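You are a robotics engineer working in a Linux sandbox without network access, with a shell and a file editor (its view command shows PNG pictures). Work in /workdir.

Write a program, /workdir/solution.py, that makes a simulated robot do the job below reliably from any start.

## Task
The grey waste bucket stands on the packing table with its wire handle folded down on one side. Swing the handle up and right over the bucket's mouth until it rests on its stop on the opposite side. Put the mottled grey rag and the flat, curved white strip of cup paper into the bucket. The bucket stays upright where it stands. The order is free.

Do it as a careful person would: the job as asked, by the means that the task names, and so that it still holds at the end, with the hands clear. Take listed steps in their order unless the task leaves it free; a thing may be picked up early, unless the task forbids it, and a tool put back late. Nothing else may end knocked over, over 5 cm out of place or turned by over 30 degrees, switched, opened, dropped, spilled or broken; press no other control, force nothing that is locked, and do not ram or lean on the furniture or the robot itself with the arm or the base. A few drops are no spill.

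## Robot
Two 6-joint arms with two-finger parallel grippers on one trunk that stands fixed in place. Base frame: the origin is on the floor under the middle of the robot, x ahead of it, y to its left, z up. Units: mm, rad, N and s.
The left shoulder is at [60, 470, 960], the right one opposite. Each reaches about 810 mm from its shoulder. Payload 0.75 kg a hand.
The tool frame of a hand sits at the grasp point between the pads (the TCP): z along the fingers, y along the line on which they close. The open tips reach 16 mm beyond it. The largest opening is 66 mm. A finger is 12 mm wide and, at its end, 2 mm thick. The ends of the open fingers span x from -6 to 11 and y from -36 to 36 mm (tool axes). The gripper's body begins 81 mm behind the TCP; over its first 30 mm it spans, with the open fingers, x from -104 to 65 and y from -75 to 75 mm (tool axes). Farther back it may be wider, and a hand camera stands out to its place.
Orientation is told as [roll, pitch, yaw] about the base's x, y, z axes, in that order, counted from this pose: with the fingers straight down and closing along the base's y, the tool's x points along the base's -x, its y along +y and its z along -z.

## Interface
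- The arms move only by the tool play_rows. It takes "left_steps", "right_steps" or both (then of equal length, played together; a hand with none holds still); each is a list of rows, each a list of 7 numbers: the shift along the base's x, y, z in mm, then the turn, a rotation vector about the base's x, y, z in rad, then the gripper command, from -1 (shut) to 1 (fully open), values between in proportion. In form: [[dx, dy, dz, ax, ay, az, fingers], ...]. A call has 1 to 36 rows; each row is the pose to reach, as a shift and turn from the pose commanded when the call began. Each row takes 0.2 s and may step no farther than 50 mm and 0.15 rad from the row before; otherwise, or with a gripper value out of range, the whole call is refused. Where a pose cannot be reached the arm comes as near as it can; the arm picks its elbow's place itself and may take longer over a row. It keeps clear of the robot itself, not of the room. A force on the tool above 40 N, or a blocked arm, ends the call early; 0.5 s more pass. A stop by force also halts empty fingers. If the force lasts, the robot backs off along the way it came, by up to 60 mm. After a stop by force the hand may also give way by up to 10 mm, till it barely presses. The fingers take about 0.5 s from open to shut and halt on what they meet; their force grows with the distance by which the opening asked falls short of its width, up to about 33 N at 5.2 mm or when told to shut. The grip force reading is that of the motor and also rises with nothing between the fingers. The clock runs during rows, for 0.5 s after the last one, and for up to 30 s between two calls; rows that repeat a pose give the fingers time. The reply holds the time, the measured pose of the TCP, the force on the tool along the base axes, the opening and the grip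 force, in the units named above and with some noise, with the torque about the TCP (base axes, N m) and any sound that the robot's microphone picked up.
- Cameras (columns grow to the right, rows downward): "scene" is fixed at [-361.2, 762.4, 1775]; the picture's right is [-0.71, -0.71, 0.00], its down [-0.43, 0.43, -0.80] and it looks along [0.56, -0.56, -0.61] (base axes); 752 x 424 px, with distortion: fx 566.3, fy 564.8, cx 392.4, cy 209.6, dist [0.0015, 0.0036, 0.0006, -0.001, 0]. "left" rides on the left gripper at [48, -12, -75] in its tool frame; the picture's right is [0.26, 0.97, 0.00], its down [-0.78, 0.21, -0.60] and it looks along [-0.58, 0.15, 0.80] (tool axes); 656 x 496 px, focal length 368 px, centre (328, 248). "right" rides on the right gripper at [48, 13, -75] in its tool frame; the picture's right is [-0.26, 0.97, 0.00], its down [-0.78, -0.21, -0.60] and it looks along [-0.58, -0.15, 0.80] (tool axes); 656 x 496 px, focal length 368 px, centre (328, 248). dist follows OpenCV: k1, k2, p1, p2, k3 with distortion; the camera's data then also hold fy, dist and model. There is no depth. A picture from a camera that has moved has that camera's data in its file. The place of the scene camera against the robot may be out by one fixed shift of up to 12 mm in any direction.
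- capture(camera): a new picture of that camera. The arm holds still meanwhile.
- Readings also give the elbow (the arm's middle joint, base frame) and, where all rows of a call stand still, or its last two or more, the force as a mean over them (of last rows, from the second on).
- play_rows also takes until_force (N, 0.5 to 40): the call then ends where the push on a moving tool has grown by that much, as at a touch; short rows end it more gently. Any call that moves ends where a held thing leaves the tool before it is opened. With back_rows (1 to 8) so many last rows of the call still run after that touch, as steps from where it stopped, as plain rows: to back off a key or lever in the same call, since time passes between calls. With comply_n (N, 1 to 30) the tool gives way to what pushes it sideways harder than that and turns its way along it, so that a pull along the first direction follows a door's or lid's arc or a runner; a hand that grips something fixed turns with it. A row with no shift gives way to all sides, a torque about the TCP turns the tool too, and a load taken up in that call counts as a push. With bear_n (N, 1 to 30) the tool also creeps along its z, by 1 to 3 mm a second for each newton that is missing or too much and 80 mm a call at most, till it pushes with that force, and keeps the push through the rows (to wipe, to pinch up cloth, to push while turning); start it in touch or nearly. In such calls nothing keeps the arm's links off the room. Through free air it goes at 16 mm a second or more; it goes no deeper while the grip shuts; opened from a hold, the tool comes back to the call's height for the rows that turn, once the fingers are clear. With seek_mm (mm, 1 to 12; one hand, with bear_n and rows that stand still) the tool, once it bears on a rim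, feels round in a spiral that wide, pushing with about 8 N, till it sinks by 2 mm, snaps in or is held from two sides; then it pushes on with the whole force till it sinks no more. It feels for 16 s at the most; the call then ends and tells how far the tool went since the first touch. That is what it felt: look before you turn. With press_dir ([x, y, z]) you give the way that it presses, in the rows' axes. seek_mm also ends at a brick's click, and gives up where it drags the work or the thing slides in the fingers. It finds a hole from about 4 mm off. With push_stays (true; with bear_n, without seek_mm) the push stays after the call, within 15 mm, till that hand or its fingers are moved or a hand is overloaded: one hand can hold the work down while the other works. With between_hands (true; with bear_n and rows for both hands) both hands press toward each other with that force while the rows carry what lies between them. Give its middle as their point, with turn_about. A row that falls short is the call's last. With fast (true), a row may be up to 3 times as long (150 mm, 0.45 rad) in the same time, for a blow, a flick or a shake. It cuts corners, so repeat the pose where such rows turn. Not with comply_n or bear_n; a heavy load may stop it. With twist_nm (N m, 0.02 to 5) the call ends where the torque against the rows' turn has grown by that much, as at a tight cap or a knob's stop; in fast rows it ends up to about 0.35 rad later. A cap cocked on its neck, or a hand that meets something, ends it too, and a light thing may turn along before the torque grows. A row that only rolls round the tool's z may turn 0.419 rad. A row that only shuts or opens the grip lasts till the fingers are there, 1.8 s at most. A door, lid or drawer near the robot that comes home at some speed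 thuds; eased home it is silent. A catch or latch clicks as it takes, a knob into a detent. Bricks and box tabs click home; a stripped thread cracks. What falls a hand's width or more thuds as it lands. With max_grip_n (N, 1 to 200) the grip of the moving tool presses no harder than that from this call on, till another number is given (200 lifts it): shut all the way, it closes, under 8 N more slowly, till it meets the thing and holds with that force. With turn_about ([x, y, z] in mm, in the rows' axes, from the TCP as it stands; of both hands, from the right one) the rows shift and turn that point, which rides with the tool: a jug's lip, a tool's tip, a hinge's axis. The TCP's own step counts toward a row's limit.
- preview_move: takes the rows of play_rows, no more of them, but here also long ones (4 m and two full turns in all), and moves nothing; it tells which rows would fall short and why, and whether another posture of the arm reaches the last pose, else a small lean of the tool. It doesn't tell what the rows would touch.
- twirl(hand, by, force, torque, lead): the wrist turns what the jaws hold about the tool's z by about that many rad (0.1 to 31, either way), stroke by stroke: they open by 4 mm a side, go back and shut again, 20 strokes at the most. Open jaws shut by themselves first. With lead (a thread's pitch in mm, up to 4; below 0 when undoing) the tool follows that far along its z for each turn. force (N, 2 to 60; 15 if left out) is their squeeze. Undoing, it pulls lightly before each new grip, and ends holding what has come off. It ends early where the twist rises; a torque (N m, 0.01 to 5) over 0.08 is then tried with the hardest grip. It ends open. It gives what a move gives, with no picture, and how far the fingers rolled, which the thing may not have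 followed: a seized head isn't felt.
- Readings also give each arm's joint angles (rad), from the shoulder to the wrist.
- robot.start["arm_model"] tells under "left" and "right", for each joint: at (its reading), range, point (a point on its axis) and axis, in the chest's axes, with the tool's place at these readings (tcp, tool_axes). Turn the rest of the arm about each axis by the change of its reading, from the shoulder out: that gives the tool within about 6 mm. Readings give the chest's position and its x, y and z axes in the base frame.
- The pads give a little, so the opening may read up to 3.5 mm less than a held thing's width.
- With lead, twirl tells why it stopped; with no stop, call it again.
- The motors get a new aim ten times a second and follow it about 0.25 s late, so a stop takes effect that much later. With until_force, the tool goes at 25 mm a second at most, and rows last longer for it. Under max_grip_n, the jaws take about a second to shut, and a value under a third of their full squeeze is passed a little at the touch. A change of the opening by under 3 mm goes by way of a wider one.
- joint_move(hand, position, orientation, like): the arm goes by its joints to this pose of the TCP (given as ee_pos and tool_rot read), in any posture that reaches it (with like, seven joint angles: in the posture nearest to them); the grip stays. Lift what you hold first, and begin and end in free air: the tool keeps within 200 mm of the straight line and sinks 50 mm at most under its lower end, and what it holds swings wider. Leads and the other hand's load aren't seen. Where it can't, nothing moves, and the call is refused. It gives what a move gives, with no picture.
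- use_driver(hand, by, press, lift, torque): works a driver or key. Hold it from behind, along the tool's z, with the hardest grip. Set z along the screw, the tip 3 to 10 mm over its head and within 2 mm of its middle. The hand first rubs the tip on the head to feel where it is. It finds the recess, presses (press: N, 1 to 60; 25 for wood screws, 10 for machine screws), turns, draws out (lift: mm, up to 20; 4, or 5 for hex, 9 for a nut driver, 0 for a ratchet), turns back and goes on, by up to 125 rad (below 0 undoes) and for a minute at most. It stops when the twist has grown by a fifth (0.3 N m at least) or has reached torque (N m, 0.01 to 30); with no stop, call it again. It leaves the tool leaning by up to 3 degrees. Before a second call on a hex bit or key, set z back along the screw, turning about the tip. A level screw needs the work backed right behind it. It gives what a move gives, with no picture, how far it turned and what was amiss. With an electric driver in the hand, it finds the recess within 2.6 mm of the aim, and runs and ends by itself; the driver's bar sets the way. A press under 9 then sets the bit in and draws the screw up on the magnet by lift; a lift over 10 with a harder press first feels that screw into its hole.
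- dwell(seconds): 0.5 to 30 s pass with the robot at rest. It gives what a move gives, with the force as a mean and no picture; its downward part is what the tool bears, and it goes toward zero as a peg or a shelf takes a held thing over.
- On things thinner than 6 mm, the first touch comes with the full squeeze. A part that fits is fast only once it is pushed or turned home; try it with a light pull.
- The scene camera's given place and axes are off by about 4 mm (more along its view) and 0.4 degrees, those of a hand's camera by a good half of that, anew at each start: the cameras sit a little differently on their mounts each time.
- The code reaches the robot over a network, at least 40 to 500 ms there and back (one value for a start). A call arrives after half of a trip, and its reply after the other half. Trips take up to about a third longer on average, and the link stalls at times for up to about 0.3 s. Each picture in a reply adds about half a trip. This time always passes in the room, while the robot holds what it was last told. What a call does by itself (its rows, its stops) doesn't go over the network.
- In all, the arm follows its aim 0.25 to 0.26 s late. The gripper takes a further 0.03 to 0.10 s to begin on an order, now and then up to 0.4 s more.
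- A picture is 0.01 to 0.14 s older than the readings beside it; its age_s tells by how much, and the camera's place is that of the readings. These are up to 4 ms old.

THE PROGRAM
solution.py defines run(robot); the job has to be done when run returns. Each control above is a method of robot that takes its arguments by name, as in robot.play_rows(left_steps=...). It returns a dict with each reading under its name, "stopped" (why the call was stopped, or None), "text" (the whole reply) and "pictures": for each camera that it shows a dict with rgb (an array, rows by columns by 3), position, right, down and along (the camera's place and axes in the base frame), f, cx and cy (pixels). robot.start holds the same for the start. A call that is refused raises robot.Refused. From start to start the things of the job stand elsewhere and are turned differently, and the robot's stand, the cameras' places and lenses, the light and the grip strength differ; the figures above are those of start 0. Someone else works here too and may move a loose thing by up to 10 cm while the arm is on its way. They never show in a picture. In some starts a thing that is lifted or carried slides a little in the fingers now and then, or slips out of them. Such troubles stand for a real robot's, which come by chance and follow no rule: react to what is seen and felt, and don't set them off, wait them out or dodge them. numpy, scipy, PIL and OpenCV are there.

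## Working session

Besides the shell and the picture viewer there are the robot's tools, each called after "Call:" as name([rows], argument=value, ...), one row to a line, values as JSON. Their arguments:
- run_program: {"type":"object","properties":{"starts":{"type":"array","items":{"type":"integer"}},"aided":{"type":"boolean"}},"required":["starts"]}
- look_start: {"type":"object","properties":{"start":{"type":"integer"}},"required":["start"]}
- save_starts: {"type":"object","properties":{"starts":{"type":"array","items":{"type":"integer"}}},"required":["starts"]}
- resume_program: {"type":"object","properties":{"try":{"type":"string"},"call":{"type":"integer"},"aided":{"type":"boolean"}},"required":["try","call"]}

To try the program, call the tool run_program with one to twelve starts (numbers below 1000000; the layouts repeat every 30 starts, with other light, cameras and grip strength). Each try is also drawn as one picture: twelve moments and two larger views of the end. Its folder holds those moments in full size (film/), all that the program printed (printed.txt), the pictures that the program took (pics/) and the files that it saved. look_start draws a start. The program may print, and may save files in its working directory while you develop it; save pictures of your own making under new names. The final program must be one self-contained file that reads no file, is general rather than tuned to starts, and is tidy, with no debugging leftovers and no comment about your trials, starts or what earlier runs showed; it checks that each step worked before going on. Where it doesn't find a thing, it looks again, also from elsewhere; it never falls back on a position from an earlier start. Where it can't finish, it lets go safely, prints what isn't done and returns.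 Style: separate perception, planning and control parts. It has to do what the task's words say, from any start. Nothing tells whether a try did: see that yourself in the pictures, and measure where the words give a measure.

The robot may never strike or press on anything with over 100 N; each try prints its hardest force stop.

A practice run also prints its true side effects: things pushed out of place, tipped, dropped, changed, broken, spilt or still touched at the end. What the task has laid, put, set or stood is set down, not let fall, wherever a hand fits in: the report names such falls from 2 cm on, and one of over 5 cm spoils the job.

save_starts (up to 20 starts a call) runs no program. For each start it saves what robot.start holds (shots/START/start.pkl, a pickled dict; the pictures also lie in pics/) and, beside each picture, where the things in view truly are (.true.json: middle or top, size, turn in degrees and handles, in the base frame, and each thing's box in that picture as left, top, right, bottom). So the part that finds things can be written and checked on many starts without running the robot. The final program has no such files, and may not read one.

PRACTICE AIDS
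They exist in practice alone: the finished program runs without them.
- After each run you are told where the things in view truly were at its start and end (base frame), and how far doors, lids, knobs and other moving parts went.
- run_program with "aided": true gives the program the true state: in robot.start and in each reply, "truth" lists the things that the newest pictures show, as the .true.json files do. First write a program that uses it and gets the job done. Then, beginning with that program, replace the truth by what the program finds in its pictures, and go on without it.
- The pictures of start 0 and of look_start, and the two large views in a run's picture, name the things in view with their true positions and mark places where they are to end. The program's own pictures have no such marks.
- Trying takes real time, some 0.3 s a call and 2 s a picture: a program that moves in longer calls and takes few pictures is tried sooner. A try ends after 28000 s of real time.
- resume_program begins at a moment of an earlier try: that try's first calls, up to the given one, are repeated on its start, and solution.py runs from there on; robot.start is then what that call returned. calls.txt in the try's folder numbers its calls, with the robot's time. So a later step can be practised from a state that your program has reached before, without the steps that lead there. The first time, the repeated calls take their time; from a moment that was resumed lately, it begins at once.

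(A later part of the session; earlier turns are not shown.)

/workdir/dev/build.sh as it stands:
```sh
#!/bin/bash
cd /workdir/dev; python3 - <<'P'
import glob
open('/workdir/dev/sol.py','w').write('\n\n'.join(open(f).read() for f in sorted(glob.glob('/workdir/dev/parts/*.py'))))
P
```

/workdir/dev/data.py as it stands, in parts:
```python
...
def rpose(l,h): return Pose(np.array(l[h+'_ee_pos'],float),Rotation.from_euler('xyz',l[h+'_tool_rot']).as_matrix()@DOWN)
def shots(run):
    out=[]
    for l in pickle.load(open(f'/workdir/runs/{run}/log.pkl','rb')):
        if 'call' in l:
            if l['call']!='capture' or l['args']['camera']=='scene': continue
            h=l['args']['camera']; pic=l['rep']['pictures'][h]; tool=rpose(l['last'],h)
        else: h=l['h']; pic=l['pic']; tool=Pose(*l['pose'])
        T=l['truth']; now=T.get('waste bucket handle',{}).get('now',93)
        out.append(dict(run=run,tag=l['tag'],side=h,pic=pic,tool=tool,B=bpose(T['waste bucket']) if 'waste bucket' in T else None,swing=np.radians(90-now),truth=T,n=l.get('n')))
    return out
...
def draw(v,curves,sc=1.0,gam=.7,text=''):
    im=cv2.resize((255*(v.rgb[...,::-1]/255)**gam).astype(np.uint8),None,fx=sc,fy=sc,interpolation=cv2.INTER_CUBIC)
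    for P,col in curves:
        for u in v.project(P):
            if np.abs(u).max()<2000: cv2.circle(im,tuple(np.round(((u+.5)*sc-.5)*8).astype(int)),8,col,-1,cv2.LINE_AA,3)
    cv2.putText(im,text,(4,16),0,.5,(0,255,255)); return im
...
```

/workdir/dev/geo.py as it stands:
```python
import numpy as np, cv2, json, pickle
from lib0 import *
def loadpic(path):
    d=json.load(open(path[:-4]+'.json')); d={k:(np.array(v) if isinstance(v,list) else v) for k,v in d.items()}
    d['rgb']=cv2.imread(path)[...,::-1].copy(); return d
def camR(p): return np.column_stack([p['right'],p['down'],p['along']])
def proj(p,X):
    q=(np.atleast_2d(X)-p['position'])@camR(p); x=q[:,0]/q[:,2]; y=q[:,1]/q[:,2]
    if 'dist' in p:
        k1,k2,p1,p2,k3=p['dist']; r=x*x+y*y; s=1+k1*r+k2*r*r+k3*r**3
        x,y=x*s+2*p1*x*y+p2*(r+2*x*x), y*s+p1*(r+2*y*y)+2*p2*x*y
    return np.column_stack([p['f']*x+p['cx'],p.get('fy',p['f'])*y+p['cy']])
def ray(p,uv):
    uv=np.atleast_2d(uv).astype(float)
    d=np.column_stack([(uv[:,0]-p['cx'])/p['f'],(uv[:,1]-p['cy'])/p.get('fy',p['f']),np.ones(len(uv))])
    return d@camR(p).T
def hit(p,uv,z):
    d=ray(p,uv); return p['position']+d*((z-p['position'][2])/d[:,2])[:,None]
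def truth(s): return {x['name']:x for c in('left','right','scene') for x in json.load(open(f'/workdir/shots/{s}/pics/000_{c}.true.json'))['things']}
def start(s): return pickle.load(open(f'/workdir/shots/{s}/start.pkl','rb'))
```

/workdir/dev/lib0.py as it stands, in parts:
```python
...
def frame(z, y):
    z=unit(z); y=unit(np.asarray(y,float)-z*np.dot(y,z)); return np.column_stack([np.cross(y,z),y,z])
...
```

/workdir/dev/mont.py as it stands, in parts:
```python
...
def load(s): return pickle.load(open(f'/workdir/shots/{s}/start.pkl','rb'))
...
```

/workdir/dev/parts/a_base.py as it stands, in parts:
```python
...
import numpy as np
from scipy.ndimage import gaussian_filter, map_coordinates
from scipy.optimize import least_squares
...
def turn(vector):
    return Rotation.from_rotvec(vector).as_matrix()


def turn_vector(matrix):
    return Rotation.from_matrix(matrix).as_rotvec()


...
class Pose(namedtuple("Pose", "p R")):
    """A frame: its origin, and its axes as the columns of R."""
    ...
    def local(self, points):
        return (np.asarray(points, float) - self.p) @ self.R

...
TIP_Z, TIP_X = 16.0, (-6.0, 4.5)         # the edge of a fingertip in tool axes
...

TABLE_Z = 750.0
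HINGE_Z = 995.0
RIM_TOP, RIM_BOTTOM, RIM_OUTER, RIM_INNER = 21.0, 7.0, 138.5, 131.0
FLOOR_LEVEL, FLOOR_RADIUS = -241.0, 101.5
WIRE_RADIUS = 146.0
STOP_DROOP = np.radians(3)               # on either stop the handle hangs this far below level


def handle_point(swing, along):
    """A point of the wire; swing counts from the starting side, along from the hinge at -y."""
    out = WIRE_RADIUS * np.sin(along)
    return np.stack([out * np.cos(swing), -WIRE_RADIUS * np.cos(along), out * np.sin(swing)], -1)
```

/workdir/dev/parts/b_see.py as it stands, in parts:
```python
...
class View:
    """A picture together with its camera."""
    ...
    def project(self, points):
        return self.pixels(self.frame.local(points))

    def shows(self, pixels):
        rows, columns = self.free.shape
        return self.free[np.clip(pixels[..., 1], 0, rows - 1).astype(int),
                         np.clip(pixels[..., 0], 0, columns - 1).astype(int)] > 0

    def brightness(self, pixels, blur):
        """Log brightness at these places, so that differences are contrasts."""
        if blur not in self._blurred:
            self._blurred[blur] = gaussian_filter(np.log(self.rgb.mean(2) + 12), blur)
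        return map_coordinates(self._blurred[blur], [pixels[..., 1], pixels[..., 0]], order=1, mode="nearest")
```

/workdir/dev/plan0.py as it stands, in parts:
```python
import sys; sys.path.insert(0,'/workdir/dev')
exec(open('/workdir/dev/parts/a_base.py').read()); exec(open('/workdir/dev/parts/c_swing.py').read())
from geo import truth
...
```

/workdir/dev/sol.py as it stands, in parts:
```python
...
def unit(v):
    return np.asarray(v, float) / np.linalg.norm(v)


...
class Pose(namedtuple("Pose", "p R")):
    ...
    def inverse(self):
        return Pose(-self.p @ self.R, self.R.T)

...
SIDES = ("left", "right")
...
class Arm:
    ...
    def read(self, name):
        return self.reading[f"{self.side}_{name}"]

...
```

View /workdir/v/a.png

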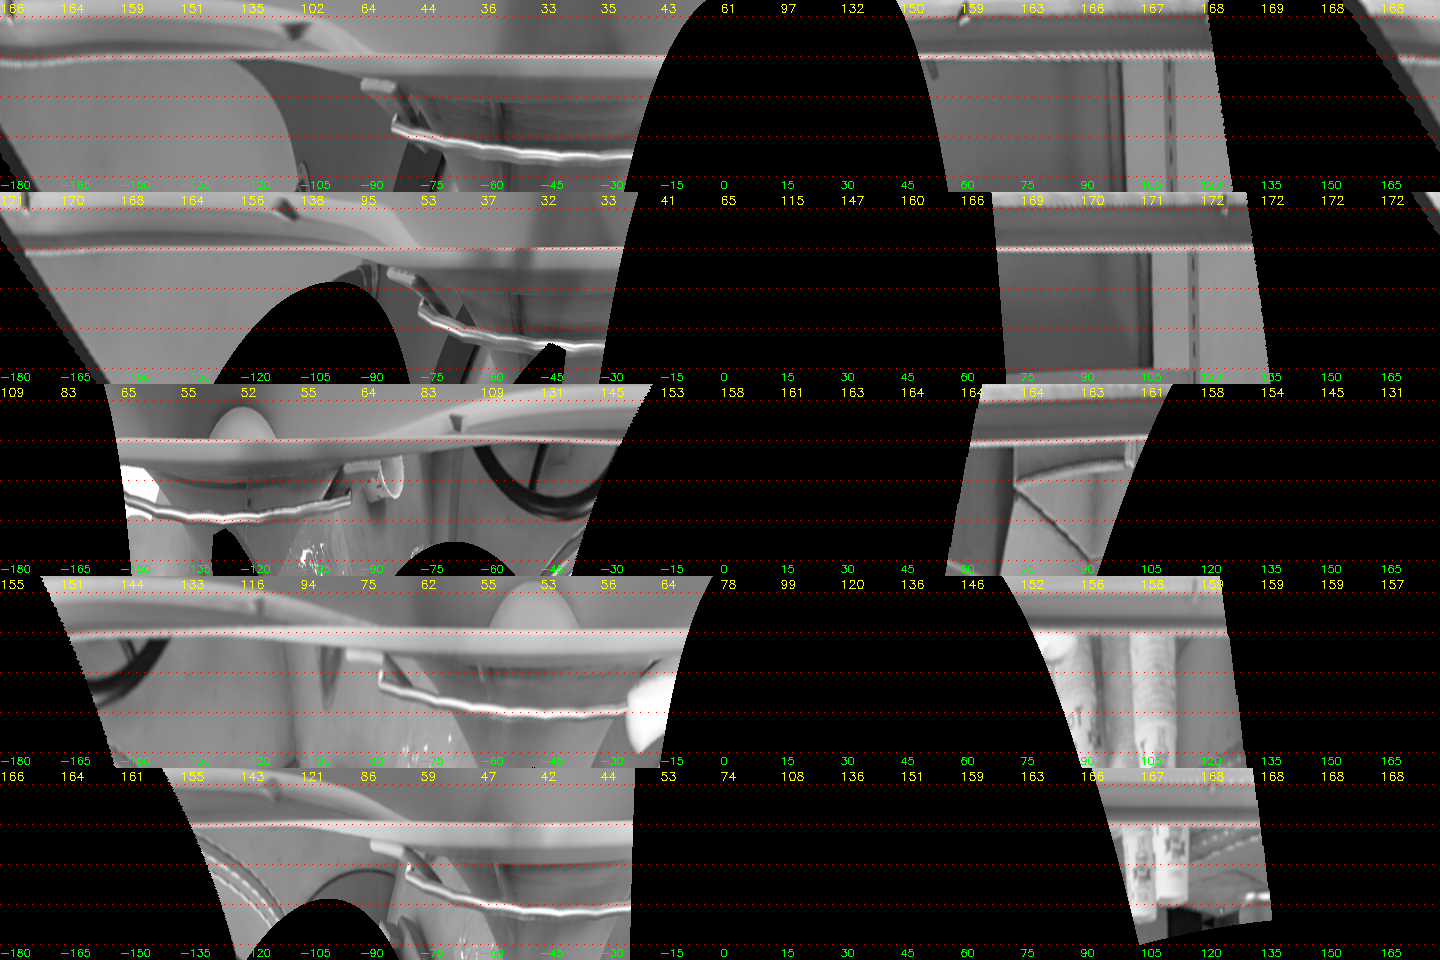

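```bash
cd /workdir/dev; python3 - <<'EOF'
s=open('parts/a_base.py').read()
s=s.replace("from scipy.ndimage import gaussian_filter, map_coordinates","from scipy.ndimage import gaussian_filter, grey_dilation, map_coordinates")
s=s[:s.index('TABLE_Z = ')]+'''TABLE_Z = 750.0
HINGE_Z = 995.0
RIM_TOP, RIM_OUTER, RIM_INNER = 21.0, 140.0, 131.0
# Circles of the bucket that show as edges, as (radius, height).
CREST, LIP, LEDGE, FLOOR = (136.2, 20.7), (140.0, 16.0), (135.3, 11.5), (101.5, -241.0)
SPOUT_SPAN, SPOUT_REACH = np.radians(27), 9.0            # the spout lies at -x
WIRE_RADIUS, WIRE_THICKNESS = 145.6, 4.0
GRIP_LENGTH, GRIP_THICKNESS = 90.0, 21.0
FIRST_STOP, LAST_STOP = np.radians(-3), np.radians(183)  # the handle's swing on its two stops


def handle_point(swing, along):
    """A point of the wire; swing counts from the starting side, along from the hinge at -y."""
    out = WIRE_RADIUS * np.sin(along)
    return np.stack([out * np.cos(swing), -WIRE_RADIUS * np.cos(along), out * np.sin(swing)], -1)


def circle(radius, height, bearings):
    return np.stack([radius * np.cos(bearings), radius * np.sin(bearings), np.full_like(bearings, height)], -1)
'''
open('parts/a_base.py','w').write(s)
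s=open('parts/b_see.py').read()
s+='''

# ---- fitting a model to the edges in a picture ------------------------------
# A mark is a short piece of an expected edge or bright line. Its sign is +1 if
# the picture gets brighter toward tangent x (direction to the camera), -1 if it
# gets darker, and 0 for a bright line of the given width.

Marks = namedtuple("Marks", "points tangents signs widths")
PROFILE_STEP = 0.5


def marks_on(curve, where, sign=0, width=0.0):
    points = curve(where)
    tangents = curve(where + 1e-3) - points
    return Marks(points, tangents / np.linalg.norm(tangents, axis=-1, keepdims=True),
                 np.full(len(points), sign), np.full(len(points), width))


def joined(*groups):
    return Marks(*(np.concatenate(field) for field in zip(*groups)))


def chosen(marks, keep):
    return Marks(*(field[keep] for field in marks))


def profiles(view, marks, pose, reach):
    """For each mark: its place, its normal, and how well each spot along that normal suits it."""
    points = pose.place(marks.points)
    place = view.project(points)
    along = view.project(points + marks.tangents @ pose.R.T) - place
    normal = along[:, ::-1] * [-1, 1] / (np.linalg.norm(along, axis=1, keepdims=True) + 1e-9)
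    half = marks.widths / 2 * view.focal[0] / np.linalg.norm(points - view.frame.p, axis=1)
    offsets = np.arange(-reach, reach + 0.1, PROFILE_STEP)

    def sample(shift):
        spots = place[:, None] + (offsets + np.reshape(shift, (-1, 1)))[..., None] * normal[:, None]
        return view.brightness(spots, 0.8)

    before, after = sample(-half - 1.3), sample(half + 1.3)
    middle = (sample(-half / 2) + sample(0.0) + sample(half / 2)) / 3
    signs = marks.signs[:, None]
    contrast = np.where(signs == 0, middle - (before + after) / 2 - np.abs(after - before) / 4, signs * (after - before))
    peak = (contrast >= np.roll(contrast, 1, 1)) & (contrast > np.roll(contrast, -1, 1)) & (contrast > 0)
    peak[:, [0, -1]] = False
    shown = view.shows(place[:, None] + offsets[:, None] * normal[:, None])
    return place, normal, np.tanh(contrast / 0.2) ** 2 * peak * shown


def widened(suits, blur):
    spread = np.arange(-int(2 * blur / PROFILE_STEP), int(2 * blur / PROFILE_STEP) + 1) * PROFILE_STEP / blur
    return np.maximum(grey_dilation(suits, structure=-0.25 * spread[None] ** 2, mode="constant"), 0)


def agreement(view, marks, pose, blur=1.2):
    """For each mark that the picture can show, how well it is borne out there (0 to 1)."""
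    place, _, suits = profiles(view, marks, pose, np.ceil(2 * blur) + 1)
    suits = widened(suits, blur)
    return suits[view.shows(place), suits.shape[1] // 2]


def nudged(pose, change, pivot):
    """The pose after a turn about the pivot (change[:3]) and a shift (change[3:])."""
    return Pose(pivot + turn(change[:3]) @ (pose.p - pivot) + change[3:], turn(change[:3]) @ pose.R)


def fit_pose(view, model, guess, pivot, spread, seed=0):
    """Search round the guess for the pose at which the model's marks suit the picture best.

    model(pose) gives the marks that can be seen at that pose. Spread holds the
    expected errors of the guess: three turns about the pivot, then three shifts.
    """
    rng = np.random.default_rng(seed)
    found, width = np.zeros(6), 1.0
    for _ in range(3):
        pose = nudged(guess, found * spread, pivot)
        marks = model(pose)
        marks = chosen(marks, view.shows(view.project(pose.place(marks.points))))
        if len(marks.points) < 12:
            return pose, 0.0
        place = view.project(pose.place(marks.points))
        slopes = np.array([view.project(nudged(guess, (found + 0.01 * axis) * spread, pivot).place(marks.points))
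                           - place for axis in np.eye(6)]) / 0.01
        reach = np.ceil(np.clip(1.6 * width * np.median(np.linalg.norm(slopes, axis=(0, 2))) + 5, 7, 60))
        _, normal, suits = profiles(view, marks, pose, reach)
        slopes = (slopes * normal).sum(-1)
        trials = found + width * rng.normal(size=(2500, 6))
        trials[0] = found
        for blur in np.geomspace(max(reach / 7, 1.2), 0.8, 9):
            table = np.pad(widened(suits, blur), ((0, 0), (1, 1)))
            spots = np.clip(np.rint(((trials - found) @ slopes + reach) / PROFILE_STEP) + 1, 0, table.shape[1] - 1)
            merit = table[np.arange(len(table)), spots.astype(int)].sum(1) - 0.6 * (trials ** 2).sum(1)
            order = np.argsort(-merit)[:60]
            best = trials[order]
            pick = rng.integers(0, len(best), (3, 900))
            trials = np.vstack([best, best[pick[0]] + 0.5 * (best[pick[1]] - best[pick[2]])
                                + 0.006 * rng.normal(size=(900, 6))])
        found, width = best[0], width / 3
    return nudged(guess, found * spread, pivot), merit[order[0]]


# ---- the bucket -------------------------------------------------------------

def hidden_by_bucket(points, eye):
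    """Which points outside the bucket it hides from the eye; all in the bucket's frame."""
    line = points[:, None] + np.linspace(0, 1, 40)[:, None] ** 2 * (eye - points)[:, None]
    wall = np.interp(line[..., 2], (FLOOR[1], 10, LIP[1], RIM_TOP), (FLOOR[0], 134, LIP[0], CREST[0]))
    return ((np.hypot(line[..., 0], line[..., 1]) < wall) & (line[..., 2] < RIM_TOP)).any(1)


def wire_marks(swing, eye):
    along = np.radians(np.r_[10:68:2.5, 112.5:171:2.5])
    marks = marks_on(lambda a: handle_point(swing, a), along, 0, WIRE_THICKNESS)
    return chosen(marks, ~hidden_by_bucket(marks.points, eye))


def body_marks(eye, spout=False):
    """The edges of the bucket's body that the eye can see; the spout is left out unless its place is known."""
    around = np.radians(np.arange(-180, 180, 3.0))
    outward = circle(1, 0, around) @ eye - CREST[0]
    slope = np.degrees(np.arctan2(eye[2] - CREST[1], outward))     # under 90: seen from outside
    plain = np.abs(around) < np.pi - SPOUT_SPAN
    floor = marks_on(lambda a: circle(*FLOOR, a), around[::2], -1)
    share = (RIM_TOP - FLOOR[1]) / (eye[2] - FLOOR[1])
    at_mouth = floor.points + share * (eye - floor.points)
    return joined(marks_on(lambda a: circle(*CREST, a), around[plain], +1),
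                  marks_on(lambda a: circle(*LIP, a), around[plain & (slope < 70)], -1),
                  marks_on(lambda a: circle(*LEDGE, a), around[plain & (slope > 120)], -1),
                  chosen(floor, np.hypot(at_mouth[:, 0], at_mouth[:, 1]) < RIM_INNER - 3))


def bucket_model(view, swing=None):
    """The marks of the bucket for this view, with the wire if its swing is known."""
    def model(pose):
        eye = pose.local(view.frame.p)
        return body_marks(eye) if swing is None else joined(body_marks(eye), wire_marks(swing, eye))
    return model
'''
open('parts/b_see.py','w').write(s)
EOF
./build.sh; cat > fit6.py <<'EOF'
from data import *
import time
SP=np.r_[.04,.04,.04,6,6,6]
def tip(F,tool):
    tips=F.local(tool.place([[a,b,16] for a in TIP_X for b in(-33,33)])); k=tips[tips[:,2].argsort()[:2]]; k=k[np.hypot(k[:,0],k[:,1]).argmin()]; return np.hypot(*k[:2]),k[2]
def show(v,F,m,text,sc=.8):
    M=m(F); return draw(v,[(F.place(M.points[M.signs==s]),c) for s,c in((1,(0,0,255)),(-1,(255,128,0)),(0,(0,255,0)))],sc,text=text)
if __name__=='__main__':
    out=[];ims=[]
    for run in('006_start7','006_start2','006_start1','005_start1','005_start2','005_start4'):
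        for d in shots(run):
            if d['tag'][:4] in('fork','pape','cott'): continue
            v=View(d['pic'],d['side']); m=bucket_model(v,d['swing']); t=time.time()
            r=[fit_pose(v,m,d['B'],d['tool'].p,SP,seed) for seed in range(4)]; F,s=max(r,key=lambda x:x[1]); d['F']=F; d['s']=s; out.append(d)
            ag=agreement(v,m(F),F)
            print(run,d['tag'],[round(x[1]) for x in r],'ag %.2f n %d'%(ag.mean(),len(ag)),np.degrees(turn_vector(F.R@d['B'].R.T)),'tip r %.1f z %.1f'%tip(F,d['tool']),'read r %.1f z %.1f'%tip(d['B'],d['tool']),'%.2fs'%((time.time()-t)/4))
    pickle.dump(out,open('fit6.pkl','wb'))
EOF
time python3 fit6.py
```

```text
006_start7 hover [135, 135, 134, 135] ag 0.85 n 165 [-0.3 -1.1 -1. ] tip r 183.5 z 54.0 read r 183.9 z 52.8 0.08s
006_start7 pre [118, 119, 121, 121] ag 0.80 n 158 [-0.2 -1.  -1.8] tip r 179.7 z 12.6 read r 179.8 z 10.1 0.07s
006_start7 near [97, 97, 96, 99] ag 0.74 n 147 [-0.1 -0.9 -1.9] tip r 154.3 z -2.7 read r 154.4 z -5.6 0.06s
006_start7 under [83, 83, 82, 83] ag 0.66 n 138 [-0.1 -1.1 -0.4] tip r 136.7 z -18.9 read r 137.2 z -21.3 0.07s
006_start7 up0 [88, 84, 83, 88] ag 0.72 n 133 [-0.3 -1.  -0.5] tip r 137.0 z 2.1 read r 137.6 z -0.0 0.05s
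006_start7 up1 [93, 91, 93, 93] ag 0.74 n 137 [-0.2 -1.2  0.2] tip r 141.5 z 12.9 read r 141.2 z 10.5 0.06s
006_start7 up2 [98, 97, 97, 97] ag 0.75 n 137 [-0.3 -1.3 -0.8] tip r 139.9 z 27.7 read r 140.3 z 26.3 0.06s
006_start7 in [102, 102, 104, 102] ag 0.76 n 144 [-0.1 -1.3 -0.1] tip r 134.4 z 44.1 read r 134.9 z 41.9 0.06s
006_start7 open [97, 98, 97, 97] ag 0.70 n 149 [-0.  -1.2  0.6] tip r 137.5 z 34.2 read r 130.7 z 32.6 0.06s
006_start7 dn2 [99, 100, 100, 100] ag 0.74 n 145 [-0.3 -1.4  0.9] tip r 155.8 z 24.7 read r 148.9 z 23.1 0.06s
006_start7 dn1 [89, 90, 91, 91] ag 0.72 n 135 [-0.4 -1.3  0.5] tip r 158.0 z 13.7 read r 151.0 z 12.3 0.05s
006_start7 dn0 [59, 59, 59, 57] ag 0.63 n 107 [-0.4 -1.2  1. ] tip r 158.5 z -19.0 read r 152.0 z -20.0 0.05s
006_start7 out [94, 93, 95, 93] ag 0.81 n 123 [-0.4 -1.3 -0.3] tip r 196.8 z 11.3 read r 189.1 z 9.9 0.05s
006_start7 away [124, 126, 126, 124] ag 0.81 n 159 [-0.2 -1.3 -0.3] tip r 201.6 z 62.2 read r 194.1 z 60.8 0.06s
006_start2 hover [116, 115, 116, 118] ag 0.81 n 153 [-0.7 -1.5  0.3] tip r 191.4 z 59.0 read r 183.8 z 60.0 0.06s
006_start2 pre [93, 94, 92, 92] ag 0.81 n 124 [-0.5 -1.4  1.5] tip r 186.5 z 8.6 read r 178.8 z 9.8 0.05s
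006_start2 near [74, 76, 74, 80] ag 0.73 n 121 [-0.5 -1.4  1.6] tip r 162.8 z -12.2 read r 155.3 z -11.0 0.05s
006_start2 under [67, 68, 65, 67] ag 0.67 n 114 [-0.3 -1.4  0.7] tip r 145.6 z -23.1 read r 138.5 z -21.6 0.05s
006_start2 up0 [85, 82, 83, 81] ag 0.74 n 124 [-0.4 -1.5  1.4] tip r 149.0 z -4.2 read r 141.4 z -2.8 0.06s
006_start2 up1 [90, 93, 88, 92] ag 0.72 n 140 [-0.6 -1.7 -0.4] tip r 147.9 z 12.7 read r 140.0 z 13.4 0.05s
006_start2 up2 [96, 95, 93, 92] ag 0.72 n 143 [-0.7 -1.6  0.2] tip r 150.0 z 22.2 read r 142.3 z 23.3 0.06s
006_start2 in [83, 82, 80, 81] ag 0.73 n 130 [-0.7 -1.5  0.2] tip r 131.6 z 32.2 read r 124.3 z 33.8 0.05s
006_start2 open [123, 122, 122, 120] ag 0.81 n 157 [-0.8 -1.6  1.7] tip r 114.1 z 31.5 read r 118.8 z 32.1 0.07s
006_start2 dn2 [121, 123, 123, 121] ag 0.80 n 161 [-0.6 -1.7  2.4] tip r 135.4 z 25.0 read r 139.4 z 25.3 0.07s
006_start2 dn1 [119, 121, 122, 122] ag 0.79 n 161 [-1.4 -1.   1.7] tip r 132.7 z 20.2 read r 140.5 z 19.4 0.07s
006_start1 hover [52, 52, 53, 52] ag 0.76 n 80 [ 0.7  5.4 -0. ] tip r 190.3 z 56.4 read r 183.6 z 48.8 0.04s
006_start1 pre [30, 67, 66, 67] ag 0.73 n 109 [0.9 5.2 0.4] tip r 189.8 z 15.8 read r 178.7 z 4.9 0.05s
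006_start1 near [42, 42, 46, 48] ag 0.47 n 140 [ 1.7  8.8 -2.3] tip r 157.2 z -12.6 read r 155.8 z -10.1 0.06s
006_start1 under [62, 69, 59, 63] ag 0.61 n 133 [1.6 5.5 2.9] tip r 151.9 z -10.1 read r 141.1 z -20.4 0.05s
006_start1 up0 [36, 34, 38, 34] ag 0.39 n 133 [-2.   7.3  0.5] tip r 133.4 z -4.9 read r 136.4 z -0.3 0.05s
006_start1 up1 [40, 38, 38, 41] ag 0.44 n 107 [0.1 2.8 0.8] tip r 149.2 z 21.9 read r 141.9 z 14.9 0.04s
006_start1 up2 [34, 32, 33, 31] ag 0.38 n 103 [2.2 3.9 1.2] tip r 145.3 z 30.4 read r 140.5 z 27.5 0.05s
006_start1 in [20, 20, 20, 21] ag 0.30 n 89 [3.2 1.9 1.2] tip r 129.9 z 39.2 read r 124.2 z 36.0 0.04s
006_start1 open [75, 75, 75, 75] ag 0.94 n 84 [-0.4  2.7  1.7] tip r 112.4 z 43.2 read r 118.1 z 35.2 0.03s
006_start1 dn2 [65, 64, 65, 65] ag 0.86 n 83 [-0.6  2.8  1.7] tip r 131.0 z 34.8 read r 137.4 z 26.9 0.03s
006_start1 dn1 [55, 56, 57, 57] ag 0.82 n 74 [-1.   2.2  2.5] tip r 132.1 z 22.6 read r 139.7 z 13.7 0.03s
005_start1 over [136, 136, 135, 136] ag 0.88 n 159 [-1.   0.3 -0.2] tip r 60.2 z 352.1 read r 64.0 z 352.6 0.08s
005_start1 over [118, 118, 118, 118] ag 0.94 n 128 [-1.7  1.1 -0.2] tip r 34.0 z 215.4 read r 34.4 z 217.1 0.05s
005_start1 over [95, 96, 98, 98] ag 0.55 n 191 [-0.5  2.8 -0.9] tip r 202.9 z 366.2 read r 198.1 z 353.5 0.08s
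005_start1 over [112, 115, 113, 114] ag 0.69 n 177 [-0.8  2.7 -1.3] tip r 154.8 z 238.9 read r 151.8 z 227.5 0.06s
005_start1 top [136, 134, 136, 135] ag 0.80 n 180 [1.1 1.3 1.2] tip r 187.3 z 76.5 read r 176.1 z 70.2 0.07s
005_start1 top [115, 114, 116, 114] ag 0.76 n 160 [1.1 1.4 0.7] tip r 173.0 z 39.8 read r 161.3 z 32.1 0.05s
005_start1 side [55, 56, 55, 56] ag 0.64 n 97 [0.9 1.9 1. ] tip r 208.0 z -9.7 read r 193.8 z -17.7 0.04s
005_start1 side [27, 24, 26, 28] ag 0.33 n 96 [ 1.3  0.8 -0.9] tip r 172.0 z -35.2 read r 177.4 z -36.3 0.04s
005_start1 side [27, 26, 25, 27] ag 0.57 n 67 [ 3.1 -1.4 -2. ] tip r 195.1 z -40.6 read r 175.1 z -51.7 0.03s
005_start1 side [36, 36, 36, 36] ag 0.41 n 90 [-0.   0.4 -0. ] tip r 176.8 z -36.0 read r 175.7 z -38.7 0.04s
005_start2 over [134, 135, 135, 136] ag 0.73 n 199 [ 1.2 -0.2  0.5] tip r 149.0 z 356.4 read r 147.3 z 351.9 0.08s
005_start2 over [139, 142, 140, 143] ag 0.75 n 197 [ 0.8 -0.2 -0.6] tip r 102.3 z 230.4 read r 103.0 z 224.3 0.07s
005_start2 over [129, 128, 129, 129] ag 0.72 n 184 [1.2 0.9 1.4] tip r 106.7 z 350.8 read r 114.4 z 351.7 0.07s
005_start2 over [127, 129, 127, 129] ag 0.74 n 182 [1.5 1.1 1.6] tip r 63.8 z 221.4 read r 71.5 z 222.2 0.06s
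005_start2 top [59, 57, 59, 58] ag 0.81 n 81 [ 2.2  0.9 -1.3] tip r 175.0 z 43.6 read r 176.1 z 53.8 0.03s
005_start2 top [46, 47, 46, 46] ag 0.79 n 65 [ 2.   1.  -1.7] tip r 160.3 z 21.1 read r 161.0 z 30.6 0.03s
005_start2 side [23, 24, 22, 23] ag 0.29 n 121 [0.2 0.8 3.4] tip r 199.6 z -6.2 read r 194.0 z -16.3 0.04s
005_start2 side [24, 33, 39, 31] ag 0.39 n 113 [-1.1 -2.3 -0.7] tip r 181.1 z -22.1 read r 174.2 z -31.3 0.04s
005_start2 side [16, 17, 19, 16] ag 0.20 n 118 [ 0.6 -2.8 -1.3] tip r 170.7 z -44.5 read r 174.0 z -50.3 0.05s
005_start2 side [40, 41, 42, 41] ag 0.39 n 120 [ 0.4 -2.8  0.5] tip r 173.7 z -21.8 read r 174.9 z -31.9 0.05s
005_start4 over [157, 156, 158, 155] ag 0.87 n 186 [ 2.2 -2.7 -0.3] tip r 76.5 z 359.4 read r 74.9 z 352.1 0.08s
005_start4 over [121, 121, 125, 124] ag 0.91 n 142 [ 2.2 -2.6  1.1] tip r 40.2 z 230.8 read r 38.7 z 223.8 0.05s
005_start4 over [137, 134, 140, 137] ag 0.72 n 205 [ 3.2 -0.3  0.8] tip r 147.6 z 329.2 read r 150.6 z 335.0 0.08s
005_start4 over [116, 119, 120, 118] ag 0.75 n 170 [ 2.6 -0.7  0.8] tip r 117.1 z 221.0 read r 117.8 z 226.2 0.07s
005_start4 top [142, 141, 142, 143] ag 0.82 n 184 [-1.1  1.3 -0.7] tip r 176.0 z 53.7 read r 174.4 z 52.3 0.10s
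005_start4 top [121, 120, 122, 121] ag 0.82 n 160 [-1.2  1.5 -0.7] tip r 163.3 z 35.3 read r 161.3 z 32.5 0.07s
005_start4 side [66, 66, 66, 65] ag 0.73 n 101 [-1.6  1.9  0.7] tip r 192.4 z -10.7 read r 193.5 z -16.8 0.05s
005_start4 side [60, 60, 60, 60] ag 0.66 n 99 [-1.5  2.2  0.4] tip r 176.1 z -31.7 read r 176.3 z -38.0 0.04s
005_start4 side [25, 23, 25, 22] ag 0.43 n 67 [-1.8  1.5 -0.5] tip r 178.1 z -44.9 read r 175.1 z -52.2 0.04s
005_start4 side [51, 52, 51, 51] ag 0.62 n 91 [-1.3  2.   0.6] tip r 176.3 z -33.8 read r 175.5 z -40.2 0.04s
real	0m16.039s
user	0m28.326s
sys	0m1.021s
```

```bash
cd /workdir/dev; cat > t1.py <<'EOF'
from data import *
from geo import start
# median picture of the left hand over a run, zoomed on the tips
D=[d for d in shots('006_start2') if d['tag'] in('hover','pre','near','under','up0','up1','dn2')]
im=np.percentile([d['pic']['rgb'].mean(2) for d in D],75,axis=0)
im=(255*(im/255)**.6).astype(np.uint8); out=[]
for x0,y0 in((110,100),(410,165)):
    c=cv2.cvtColor(cv2.resize(im[y0:y0+150,x0:x0+130],None,fx=6,fy=6,interpolation=cv2.INTER_CUBIC),cv2.COLOR_GRAY2BGR)
    for x in range(x0,x0+130,10): c[::6,(x-x0)*6+3]=(0,0,255); cv2.putText(c,str(x),((x-x0)*6,12),0,.4,(0,255,255))
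    for y in range(y0+(-y0)%10,y0+150,10): c[(y-y0)*6+3,::6]=(0,0,255); cv2.putText(c,str(y),(0,(y-y0)*6),0,.4,(0,255,255))
    out.append(c)
cv2.imwrite('/workdir/v/a.png',np.hstack(out))
for s in range(3):
  S=start(s)
  for h in SIDES:
    v=View(S['pictures'][h],h); m=rpose(S,h).inverse()@v.frame; print(s,h,m.p,np.round(m.R.T,3).tolist(),v.focal,v.centre)
for d in D[:3]:
    v=View(d['pic'],'left'); m=d['tool'].inverse()@v.frame; print(m.p,np.round(m.R.T,3).tolist(),d['pic'].get('age_s'))
EOF
python3 t1.py
```

```text
0 left [ 47.6 -12.4 -73.9] [[0.257, 0.966, -0.0], [-0.776, 0.206, -0.595], [-0.575, 0.153, 0.803]] [367.5 367.5] [328. 248.]
0 right [ 49.1  12.4 -75.5] [[-0.255, 0.967, -0.001], [-0.777, -0.205, -0.595], [-0.576, -0.152, 0.803]] [367.5 367.5] [328. 248.]
1 left [ 47.6 -12.6 -74.2] [[0.257, 0.967, -0.001], [-0.777, 0.206, -0.595], [-0.575, 0.153, 0.804]] [367.5 367.5] [328. 248.]
1 right [ 47.9  13.6 -75.4] [[-0.256, 0.967, 0.0], [-0.777, -0.205, -0.596], [-0.576, -0.153, 0.803]] [367.5 367.5] [328. 248.]
2 left [ 47.7 -12.6 -74.1] [[0.255, 0.967, -0.001], [-0.777, 0.205, -0.596], [-0.576, 0.153, 0.803]] [367.5 367.5] [328. 248.]
2 right [ 48.8  12.5 -75.3] [[-0.257, 0.967, -0.0], [-0.776, -0.206, -0.596], [-0.576, -0.153, 0.803]] [367.5 367.5] [328. 248.]
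[ 47.3 -11.6 -74.4] [[0.257, 0.966, -0.0], [-0.776, 0.206, -0.596], [-0.576, 0.153, 0.803]] 0.036
[ 47.5 -11.7 -74.3] [[0.259, 0.966, -0.001], [-0.776, 0.207, -0.596], [-0.576, 0.155, 0.803]] 0.033
[ 47.5 -12.  -74.6] [[0.258, 0.966, -0.0], [-0.777, 0.207, -0.594], [-0.574, 0.153, 0.805]] 0.034
```

View /workdir/v/a.png

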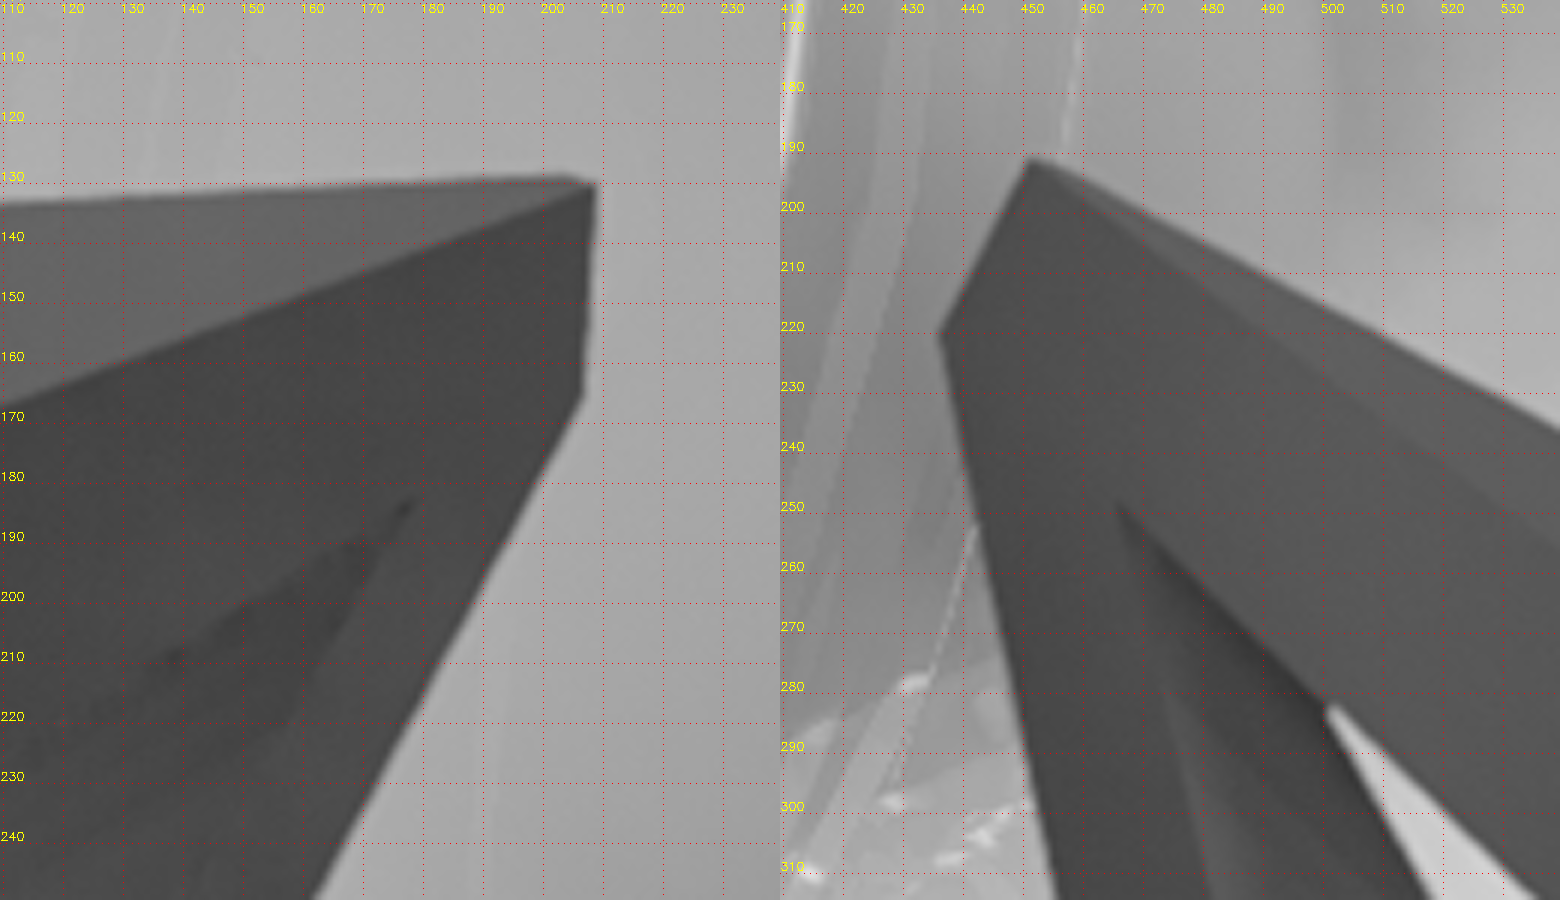

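```bash
cd /workdir/dev; cat > t2.py <<'EOF'
from data import *
from geo import start
np.set_printoptions(precision=2)
D=[d for d in shots('006_start2') if d['tag']=='pre'][0]; v=View(D['pic'],'left'); T=D['tool']
obs={-1:dict(A=(208.5,130),B=(206.3,165.5),P=(161.5,249),O=(110,133),O2=(203,128.3)),1:dict(A=(451,190.5),B=(435.7,220),P=(455,314),O=(539,235.5),O2=(456,192))}
def res(x):
    xa,xb,kp,ko1,ko2=x[:5]; t=x[5:8]; r=[t/np.array([3,3,3])]
    for s,o in obs.items():
        pr=lambda P: v.project(T.place(np.array(P)*[1,s,1]+t))
        r+=[pr([xa,33,16])-o['A'],pr([xb,33,16])-o['B']]
        for a,b,k in(([xb,33,16],[xb+kp*30,33,-14],'P'),([xa,35,16],[xa+ko1*30,35+ko2*30,-14],'O')):
            a,b=pr(a),pr(b); n=unit(b-a)[::-1]*[1,-1]; r.append([n@(o[k]-a)])
            if k=='O': r.append([n@(o['O2']-a)])
    return np.concatenate(r)
r=least_squares(res,[-6,5,.2,-.1,.3,0,0,0]); print(r.x,r.fun)
xa,xb,kp,ko1,ko2=r.x[:5]
def fm(xa,xb):
    out=[]
    for s in(-1,1):
        c=np.array([[xa+ko1*22,35+ko2*22,-6],[xa,35,16],[xa,33,16],[xb,33,16],[xb+kp*22,33,-6]])*[1,s,1]
        for a,b,n in((c[0],c[1],8),(c[2],c[3],8),(c[3],c[4],8)):
            out.append(marks_on(lambda t:a+t[:,None]*(b-a),np.linspace(.15,.85,n),s))
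    return joined(*out)
M=fm(-6,xb-xa-6); R={h:[] for h in SIDES}
for s in range(30):
  S=start(s)
  for h in SIDES:
    v=View(S['pictures'][h]); T=rpose(S,h)
    F,sc=fit_pose(v,lambda p:M,T,v.frame.p,np.r_[.002,.002,.002,2,2,2]); t=T.local(F.p); R[h].append([*t,sc])
for h in SIDES:
    a=np.array(R[h]); g=a[a[:,3]>20]; print(h,len(g),g.mean(0),g.std(0),np.abs(g).max(0)); print(a[:,3].round().tolist())
EOF
python3 t2.py
```

```text
[ 9.89  0.16 -0.18  0.24  0.28 -0.    0.32  0.64] [-0.    0.11  0.21 -1.17 -0.29 -1.53 -0.36 -2.51  0.04  0.89 -1.    0.51 -0.7  -0.13 -1.5   0.    0.33]/workdir/dev/t2.py:31: RuntimeWarning: Mean of empty slice.
  a=np.array(R[h]); g=a[a[:,3]>20]; print(h,len(g),g.mean(0),g.std(0),np.abs(g).max(0)); print(a[:,3].round().tolist())
numpy/_core/_methods.py:136: RuntimeWarning: invalid value encountered in divide
  ret = um.true_divide(
numpy/_core/_methods.py:222: RuntimeWarning: Degrees of freedom <= 0 for slice
  ret = _var(a, axis=axis, dtype=dtype, out=out, ddof=ddof,
numpy/_core/_methods.py:180: RuntimeWarning: invalid value encountered in divide
  arrmean = um.true_divide(arrmean, div, out=arrmean,
numpy/_core/_methods.py:211: RuntimeWarning: invalid value encountered in divide
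  ret = um.true_divide(
Traceback (most recent call last):
  File "/workdir/dev/t2.py", line 31, in <module>
    a=np.array(R[h]); g=a[a[:,3]>20]; print(h,len(g),g.mean(0),g.std(0),np.abs(g).max(0)); print(a[:,3].round().tolist())
                                                                        ~~~~~~~~~~~~~^^^
ValueError: zero-size array to reduction operation maximum which has no identity
```

```bash
cd /workdir/dev; sed -i 's/M=fm(-6,xb-xa-6)/M=fm(xa,xb)/; s/np.linspace(.15,.85,n),s))/np.linspace(.15,.85,n),SG*s))/; s/^def fm/import sys; SG=int(sys.argv[1])\ndef fm/; s/a\[:,3\]>20/a[:,3]>np.median(a[:,3])/' t2.py; python3 t2.py 1; python3 t2.py -1
```

```text
[ 9.89  0.16 -0.18  0.24  0.28 -0.    0.32  0.64] [-0.    0.11  0.21 -1.17 -0.29 -1.53 -0.36 -2.51  0.04  0.89 -1.    0.51 -0.7  -0.13 -1.5   0.    0.33]
left 15 [-0.95 -0.25  0.9  42.34] [1.1  1.15 1.52 1.06] [ 2.67  2.31  2.91 44.48]
[43.0, 43.0, 42.0, 43.0, 42.0, 38.0, 36.0, 34.0, 40.0, 40.0, 39.0, 32.0, 43.0, 37.0, 41.0, 36.0, 37.0, 43.0, 43.0, 41.0, 41.0, 37.0, 38.0, 39.0, 35.0, 42.0, 41.0, 43.0, 44.0, 40.0]
right 15 [-0.37 -0.15  0.02 24.54] [1.74 1.8  1.41 2.17] [ 3.62  3.81  2.94 31.06]
[23.0, 23.0, 22.0, 18.0, 26.0, 22.0, 22.0, 24.0, 22.0, 27.0, 22.0, 18.0, 22.0, 22.0, 31.0, 21.0, 21.0, 18.0, 23.0, 16.0, 24.0, 23.0, 24.0, 25.0, 26.0, 22.0, 25.0, 13.0, 22.0, 21.0]
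[ 9.89  0.16 -0.18  0.24  0.28 -0.    0.32  0.64] [-0.    0.11  0.21 -1.17 -0.29 -1.53 -0.36 -2.51  0.04  0.89 -1.    0.51 -0.7  -0.13 -1.5   0.    0.33]
left 15 [ 1.5  -1.12  0.92  6.65] [2.01 2.42 1.01 1.14] [4.89 4.36 2.94 8.98]
[4.0, 7.0, 3.0, 7.0, 1.0, 6.0, 6.0, 6.0, 7.0, 4.0, 6.0, 3.0, 7.0, 3.0, 2.0, 7.0, 2.0, 7.0, 5.0, 5.0, 4.0, 4.0, 3.0, 2.0, 2.0, 7.0, 5.0, 1.0, 9.0, 9.0]
right 15 [-1.27 -0.35  0.52 11.94] [1.17 1.55 1.31 4.01] [ 3.04  2.91  3.38 19.  ]
[6.0, 9.0, 11.0, 5.0, 2.0, 3.0, 15.0, 4.0, 9.0, 3.0, 5.0, 16.0, 8.0, 8.0, 3.0, 5.0, 9.0, 7.0, 8.0, 6.0, 5.0, 10.0, 13.0, 17.0, 19.0, 9.0, 4.0, 19.0, 6.0, 7.0]
```

```bash
cd /workdir/dev; python3 - <<'EOF'
s=open('parts/b_see.py').read()
s=s.replace('''# ---- the bucket -------------------------------------------------------------
''','''# ---- the fingertips ---------------------------------------------------------

def fingertip_marks():
    """The outline of the two open fingertips against a brighter background, in tool axes."""
    outline = np.array([(14.2, 41.2, -5.5), (9.0, 35, 16.5), (9.0, 33, 16.5), (-0.7, 33, 16.5), (-4.7, 33, -5.5)])
    groups = []
    for sign, first in itertools.product((-1, 1), (0, 2, 3)):
        a, b = outline[first:first + 2] * [1, sign, 1]
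        groups.append(marks_on(lambda t: a + t[:, None] * (b - a), np.linspace(0.15, 0.85, 8), sign))
    return joined(*groups)


def measure_mount(picture, tool):
    """Where the open fingers show in a hand's picture, as a shift in tool axes, and how sure that is."""
    view, marks = View(picture), fingertip_marks()
    seen, merit = fit_pose(view, lambda pose: marks, tool, view.frame.p, np.array([0.002] * 3 + [2.0] * 3))
    return tool.local(seen.p), merit / len(marks.points)


# ---- the bucket -------------------------------------------------------------
''')
open('parts/b_see.py','w').write(s)
EOF
./build.sh; cat > t3.py <<'EOF'
from data import *
D=pickle.load(open('fit6.pkl','rb')); np.set_printoptions(precision=1)
for run in('006_start7','006_start2','006_start1'):
    E=[d for d in D if d['run']==run]; ms=[measure_mount(d['pic'],d['tool']) for d in E]
    print(run,[(m.round(1).tolist(),round(s,2)) for m,s in ms[:9]]); m=np.median([m for m,s in ms],0)
    for d in E[2:11]:
        tips=d['F'].local(d['tool'].place(m+np.array([[a,b,16] for a in (-6,-.7,9) for b in(-33,33)]))); k=tips[0::2] if tips[0,2]<tips[1,2] else tips[1::2]
        print('  ',d['tag'],'r',np.hypot(k[:,0],k[:,1]),'z',k[:,2],'gam',np.degrees(np.arctan2(abs(k[0,0]),abs(k[0,1]))).round(),'swing %.1f'%np.degrees(d['swing']),d['truth']['waste bucket']['centre'])
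EOF
python3 t3.py
```

```text
006_start7 [([-1.8, 2.1, 0.2], np.float64(0.55)), ([-1.8, 1.9, 1.0], np.float64(0.62)), ([-1.9, 2.0, 0.5], np.float64(0.56)), ([-1.5, 1.6, 0.4], np.float64(0.73)), ([-1.5, 2.2, -0.1], np.float64(0.71)), ([-2.5, 1.2, 2.8], np.float64(0.57)), ([-2.0, 2.3, 0.5], np.float64(0.75)), ([-1.9, 2.3, 1.0], np.float64(0.73)), ([-2.3, 1.7, 0.5], np.float64(0.72))]
   near r [154.4 156.  159.2] z [-4.8 -3.5 -1.1] gam 42.0 swing -3.0 [434.0, 54.0, 883.0]
   under r [136.8 138.3 141.4] z [-21.  -19.8 -17.5] gam 39.0 swing -3.0 [434.0, 54.0, 883.0]
   up0 r [137.1 138.7 142.1] z [-0.   1.3  3.8] gam 41.0 swing 5.3 [434.0, 54.0, 883.0]
   up1 r [141.6 143.2 146.6] z [10.8 12.1 14.5] gam 40.0 swing 9.4 [431.0, 57.0, 883.0]
   up2 r [140.  141.6 145. ] z [25.6 26.9 29.3] gam 41.0 swing 17.5 [431.0, 57.0, 883.0]
   in r [134.5 136.1 139.5] z [42.1 43.4 45.8] gam 43.0 swing 26.8 [425.0, 65.0, 883.0]
   open r [135.5 137.2 140.7] z [34.4 36.4 40.1] gam 33.0 swing 151.5 [427.0, 76.0, 883.0]
   dn2 r [153.8 155.5 159. ] z [25.  27.  30.7] gam 33.0 swing 183.0 [427.0, 75.0, 883.0]
   dn1 r [155.9 157.7 161.4] z [13.9 16.  19.8] gam 33.0 swing 183.0 [427.0, 75.0, 883.0]
006_start2 [([0.7, 0.5, 0.2], np.float64(0.93)), ([0.8, 0.6, 0.4], np.float64(0.92)), ([1.0, 0.1, 0.3], np.float64(0.92)), ([0.7, 0.4, 0.2], np.float64(0.91)), ([0.6, 0.3, 0.3], np.float64(0.9)), ([1.0, 0.2, 0.1], np.float64(0.91)), ([0.8, 0.3, 0.2], np.float64(0.91)), ([0.9, 0.4, 0.2], np.float64(0.9)), ([0.2, -0.9, 0.3], np.float64(0.78))]
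   near r [163.1 165.  168.8] z [-12.4 -10.9  -8.2] gam 42.0 swing -3.0 [491.0, -23.0, 883.0]
   under r [145.9 147.7 151.5] z [-23.2 -21.8 -19. ] gam 44.0 swing -3.0 [491.0, -23.0, 883.0]
   up0 r [149.3 151.2 155. ] z [-4.3 -2.9 -0.2] gam 43.0 swing -3.0 [493.0, -25.0, 883.0]
   up1 r [148.2 150.  153.8] z [12.5 13.9 16.6] gam 44.0 swing -3.0 [493.0, -25.0, 883.0]
   up2 r [150.3 152.2 156. ] z [22.  23.5 26.1] gam 44.0 swing -3.0 [493.0, -25.0, 883.0]
   in r [131.8 133.7 137.6] z [32.  33.5 36.2] gam 44.0 swing -3.0 [493.0, -25.0, 883.0]
   open r [114.  115.8 119.5] z [31.8 33.5 36.7] gam 36.0 swing -3.0 [493.0, -25.0, 883.0]
   dn2 r [135.3 137.2 141.2] z [25.4 27.2 30.4] gam 39.0 swing -3.0 [493.0, -25.0, 883.0]
   dn1 r [132.6 134.7 139. ] z [20.6 22.5 26. ] gam 39.0 swing -3.0 [493.0, -24.0, 884.0]
006_start1 [([-0.5, -0.8, -1.1], np.float64(0.73)), ([0.9, -1.3, -1.0], np.float64(0.79)), ([0.9, -0.9, -0.7], np.float64(0.8)), ([1.0, -1.7, -1.0], np.float64(0.83)), ([1.0, -0.9, -0.7], np.float64(0.78)), ([1.0, -2.0, -1.0], np.float64(0.73)), ([0.7, -1.2, -1.0], np.float64(0.75)), ([0.5, -0.9, -1.0], np.float64(0.8)), ([-0.0, 0.3, 0.2], np.float64(0.52))]
   near r [162.9 160.4 156.1] z [ -8.6 -11.  -15.3] gam 46.0 swing -3.0 [484.0, 94.0, 883.0]
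   under r [158.1 155.3 150.5] z [ -6.2  -8.4 -12.5] gam 45.0 swing -3.0 [484.0, 94.0, 883.0]
   up0 r [139.5 136.8 132.2] z [-1.6 -3.6 -7.1] gam 45.0 swing 5.7 [484.0, 94.0, 883.0]
   up1 r [155.4 152.6 147.8] z [25.5 23.4 19.6] gam 47.0 swing -3.0 [484.0, 99.0, 883.0]
   up2 r [151.5 148.7 143.9] z [34.3 32.1 28. ] gam 47.0 swing -3.0 [484.0, 99.0, 883.0]
   in r [136.2 133.4 128.6] z [43.2 40.9 36.7] gam 48.0 swing -3.0 [484.0, 99.0, 883.0]
   open r [113.8 113.1 112.3] z [46.2 45.3 43.5] gam 43.0 swing -3.0 [484.0, 99.0, 883.0]
   dn2 r [132.4 131.7 130.8] z [38.  37.  35.1] gam 43.0 swing -3.0 [484.0, 99.0, 883.0]
   dn1 r [133.4 132.7 132. ] z [25.7 24.7 22.9] gam 42.0 swing -3.0 [485.0, 98.0, 884.0]
```

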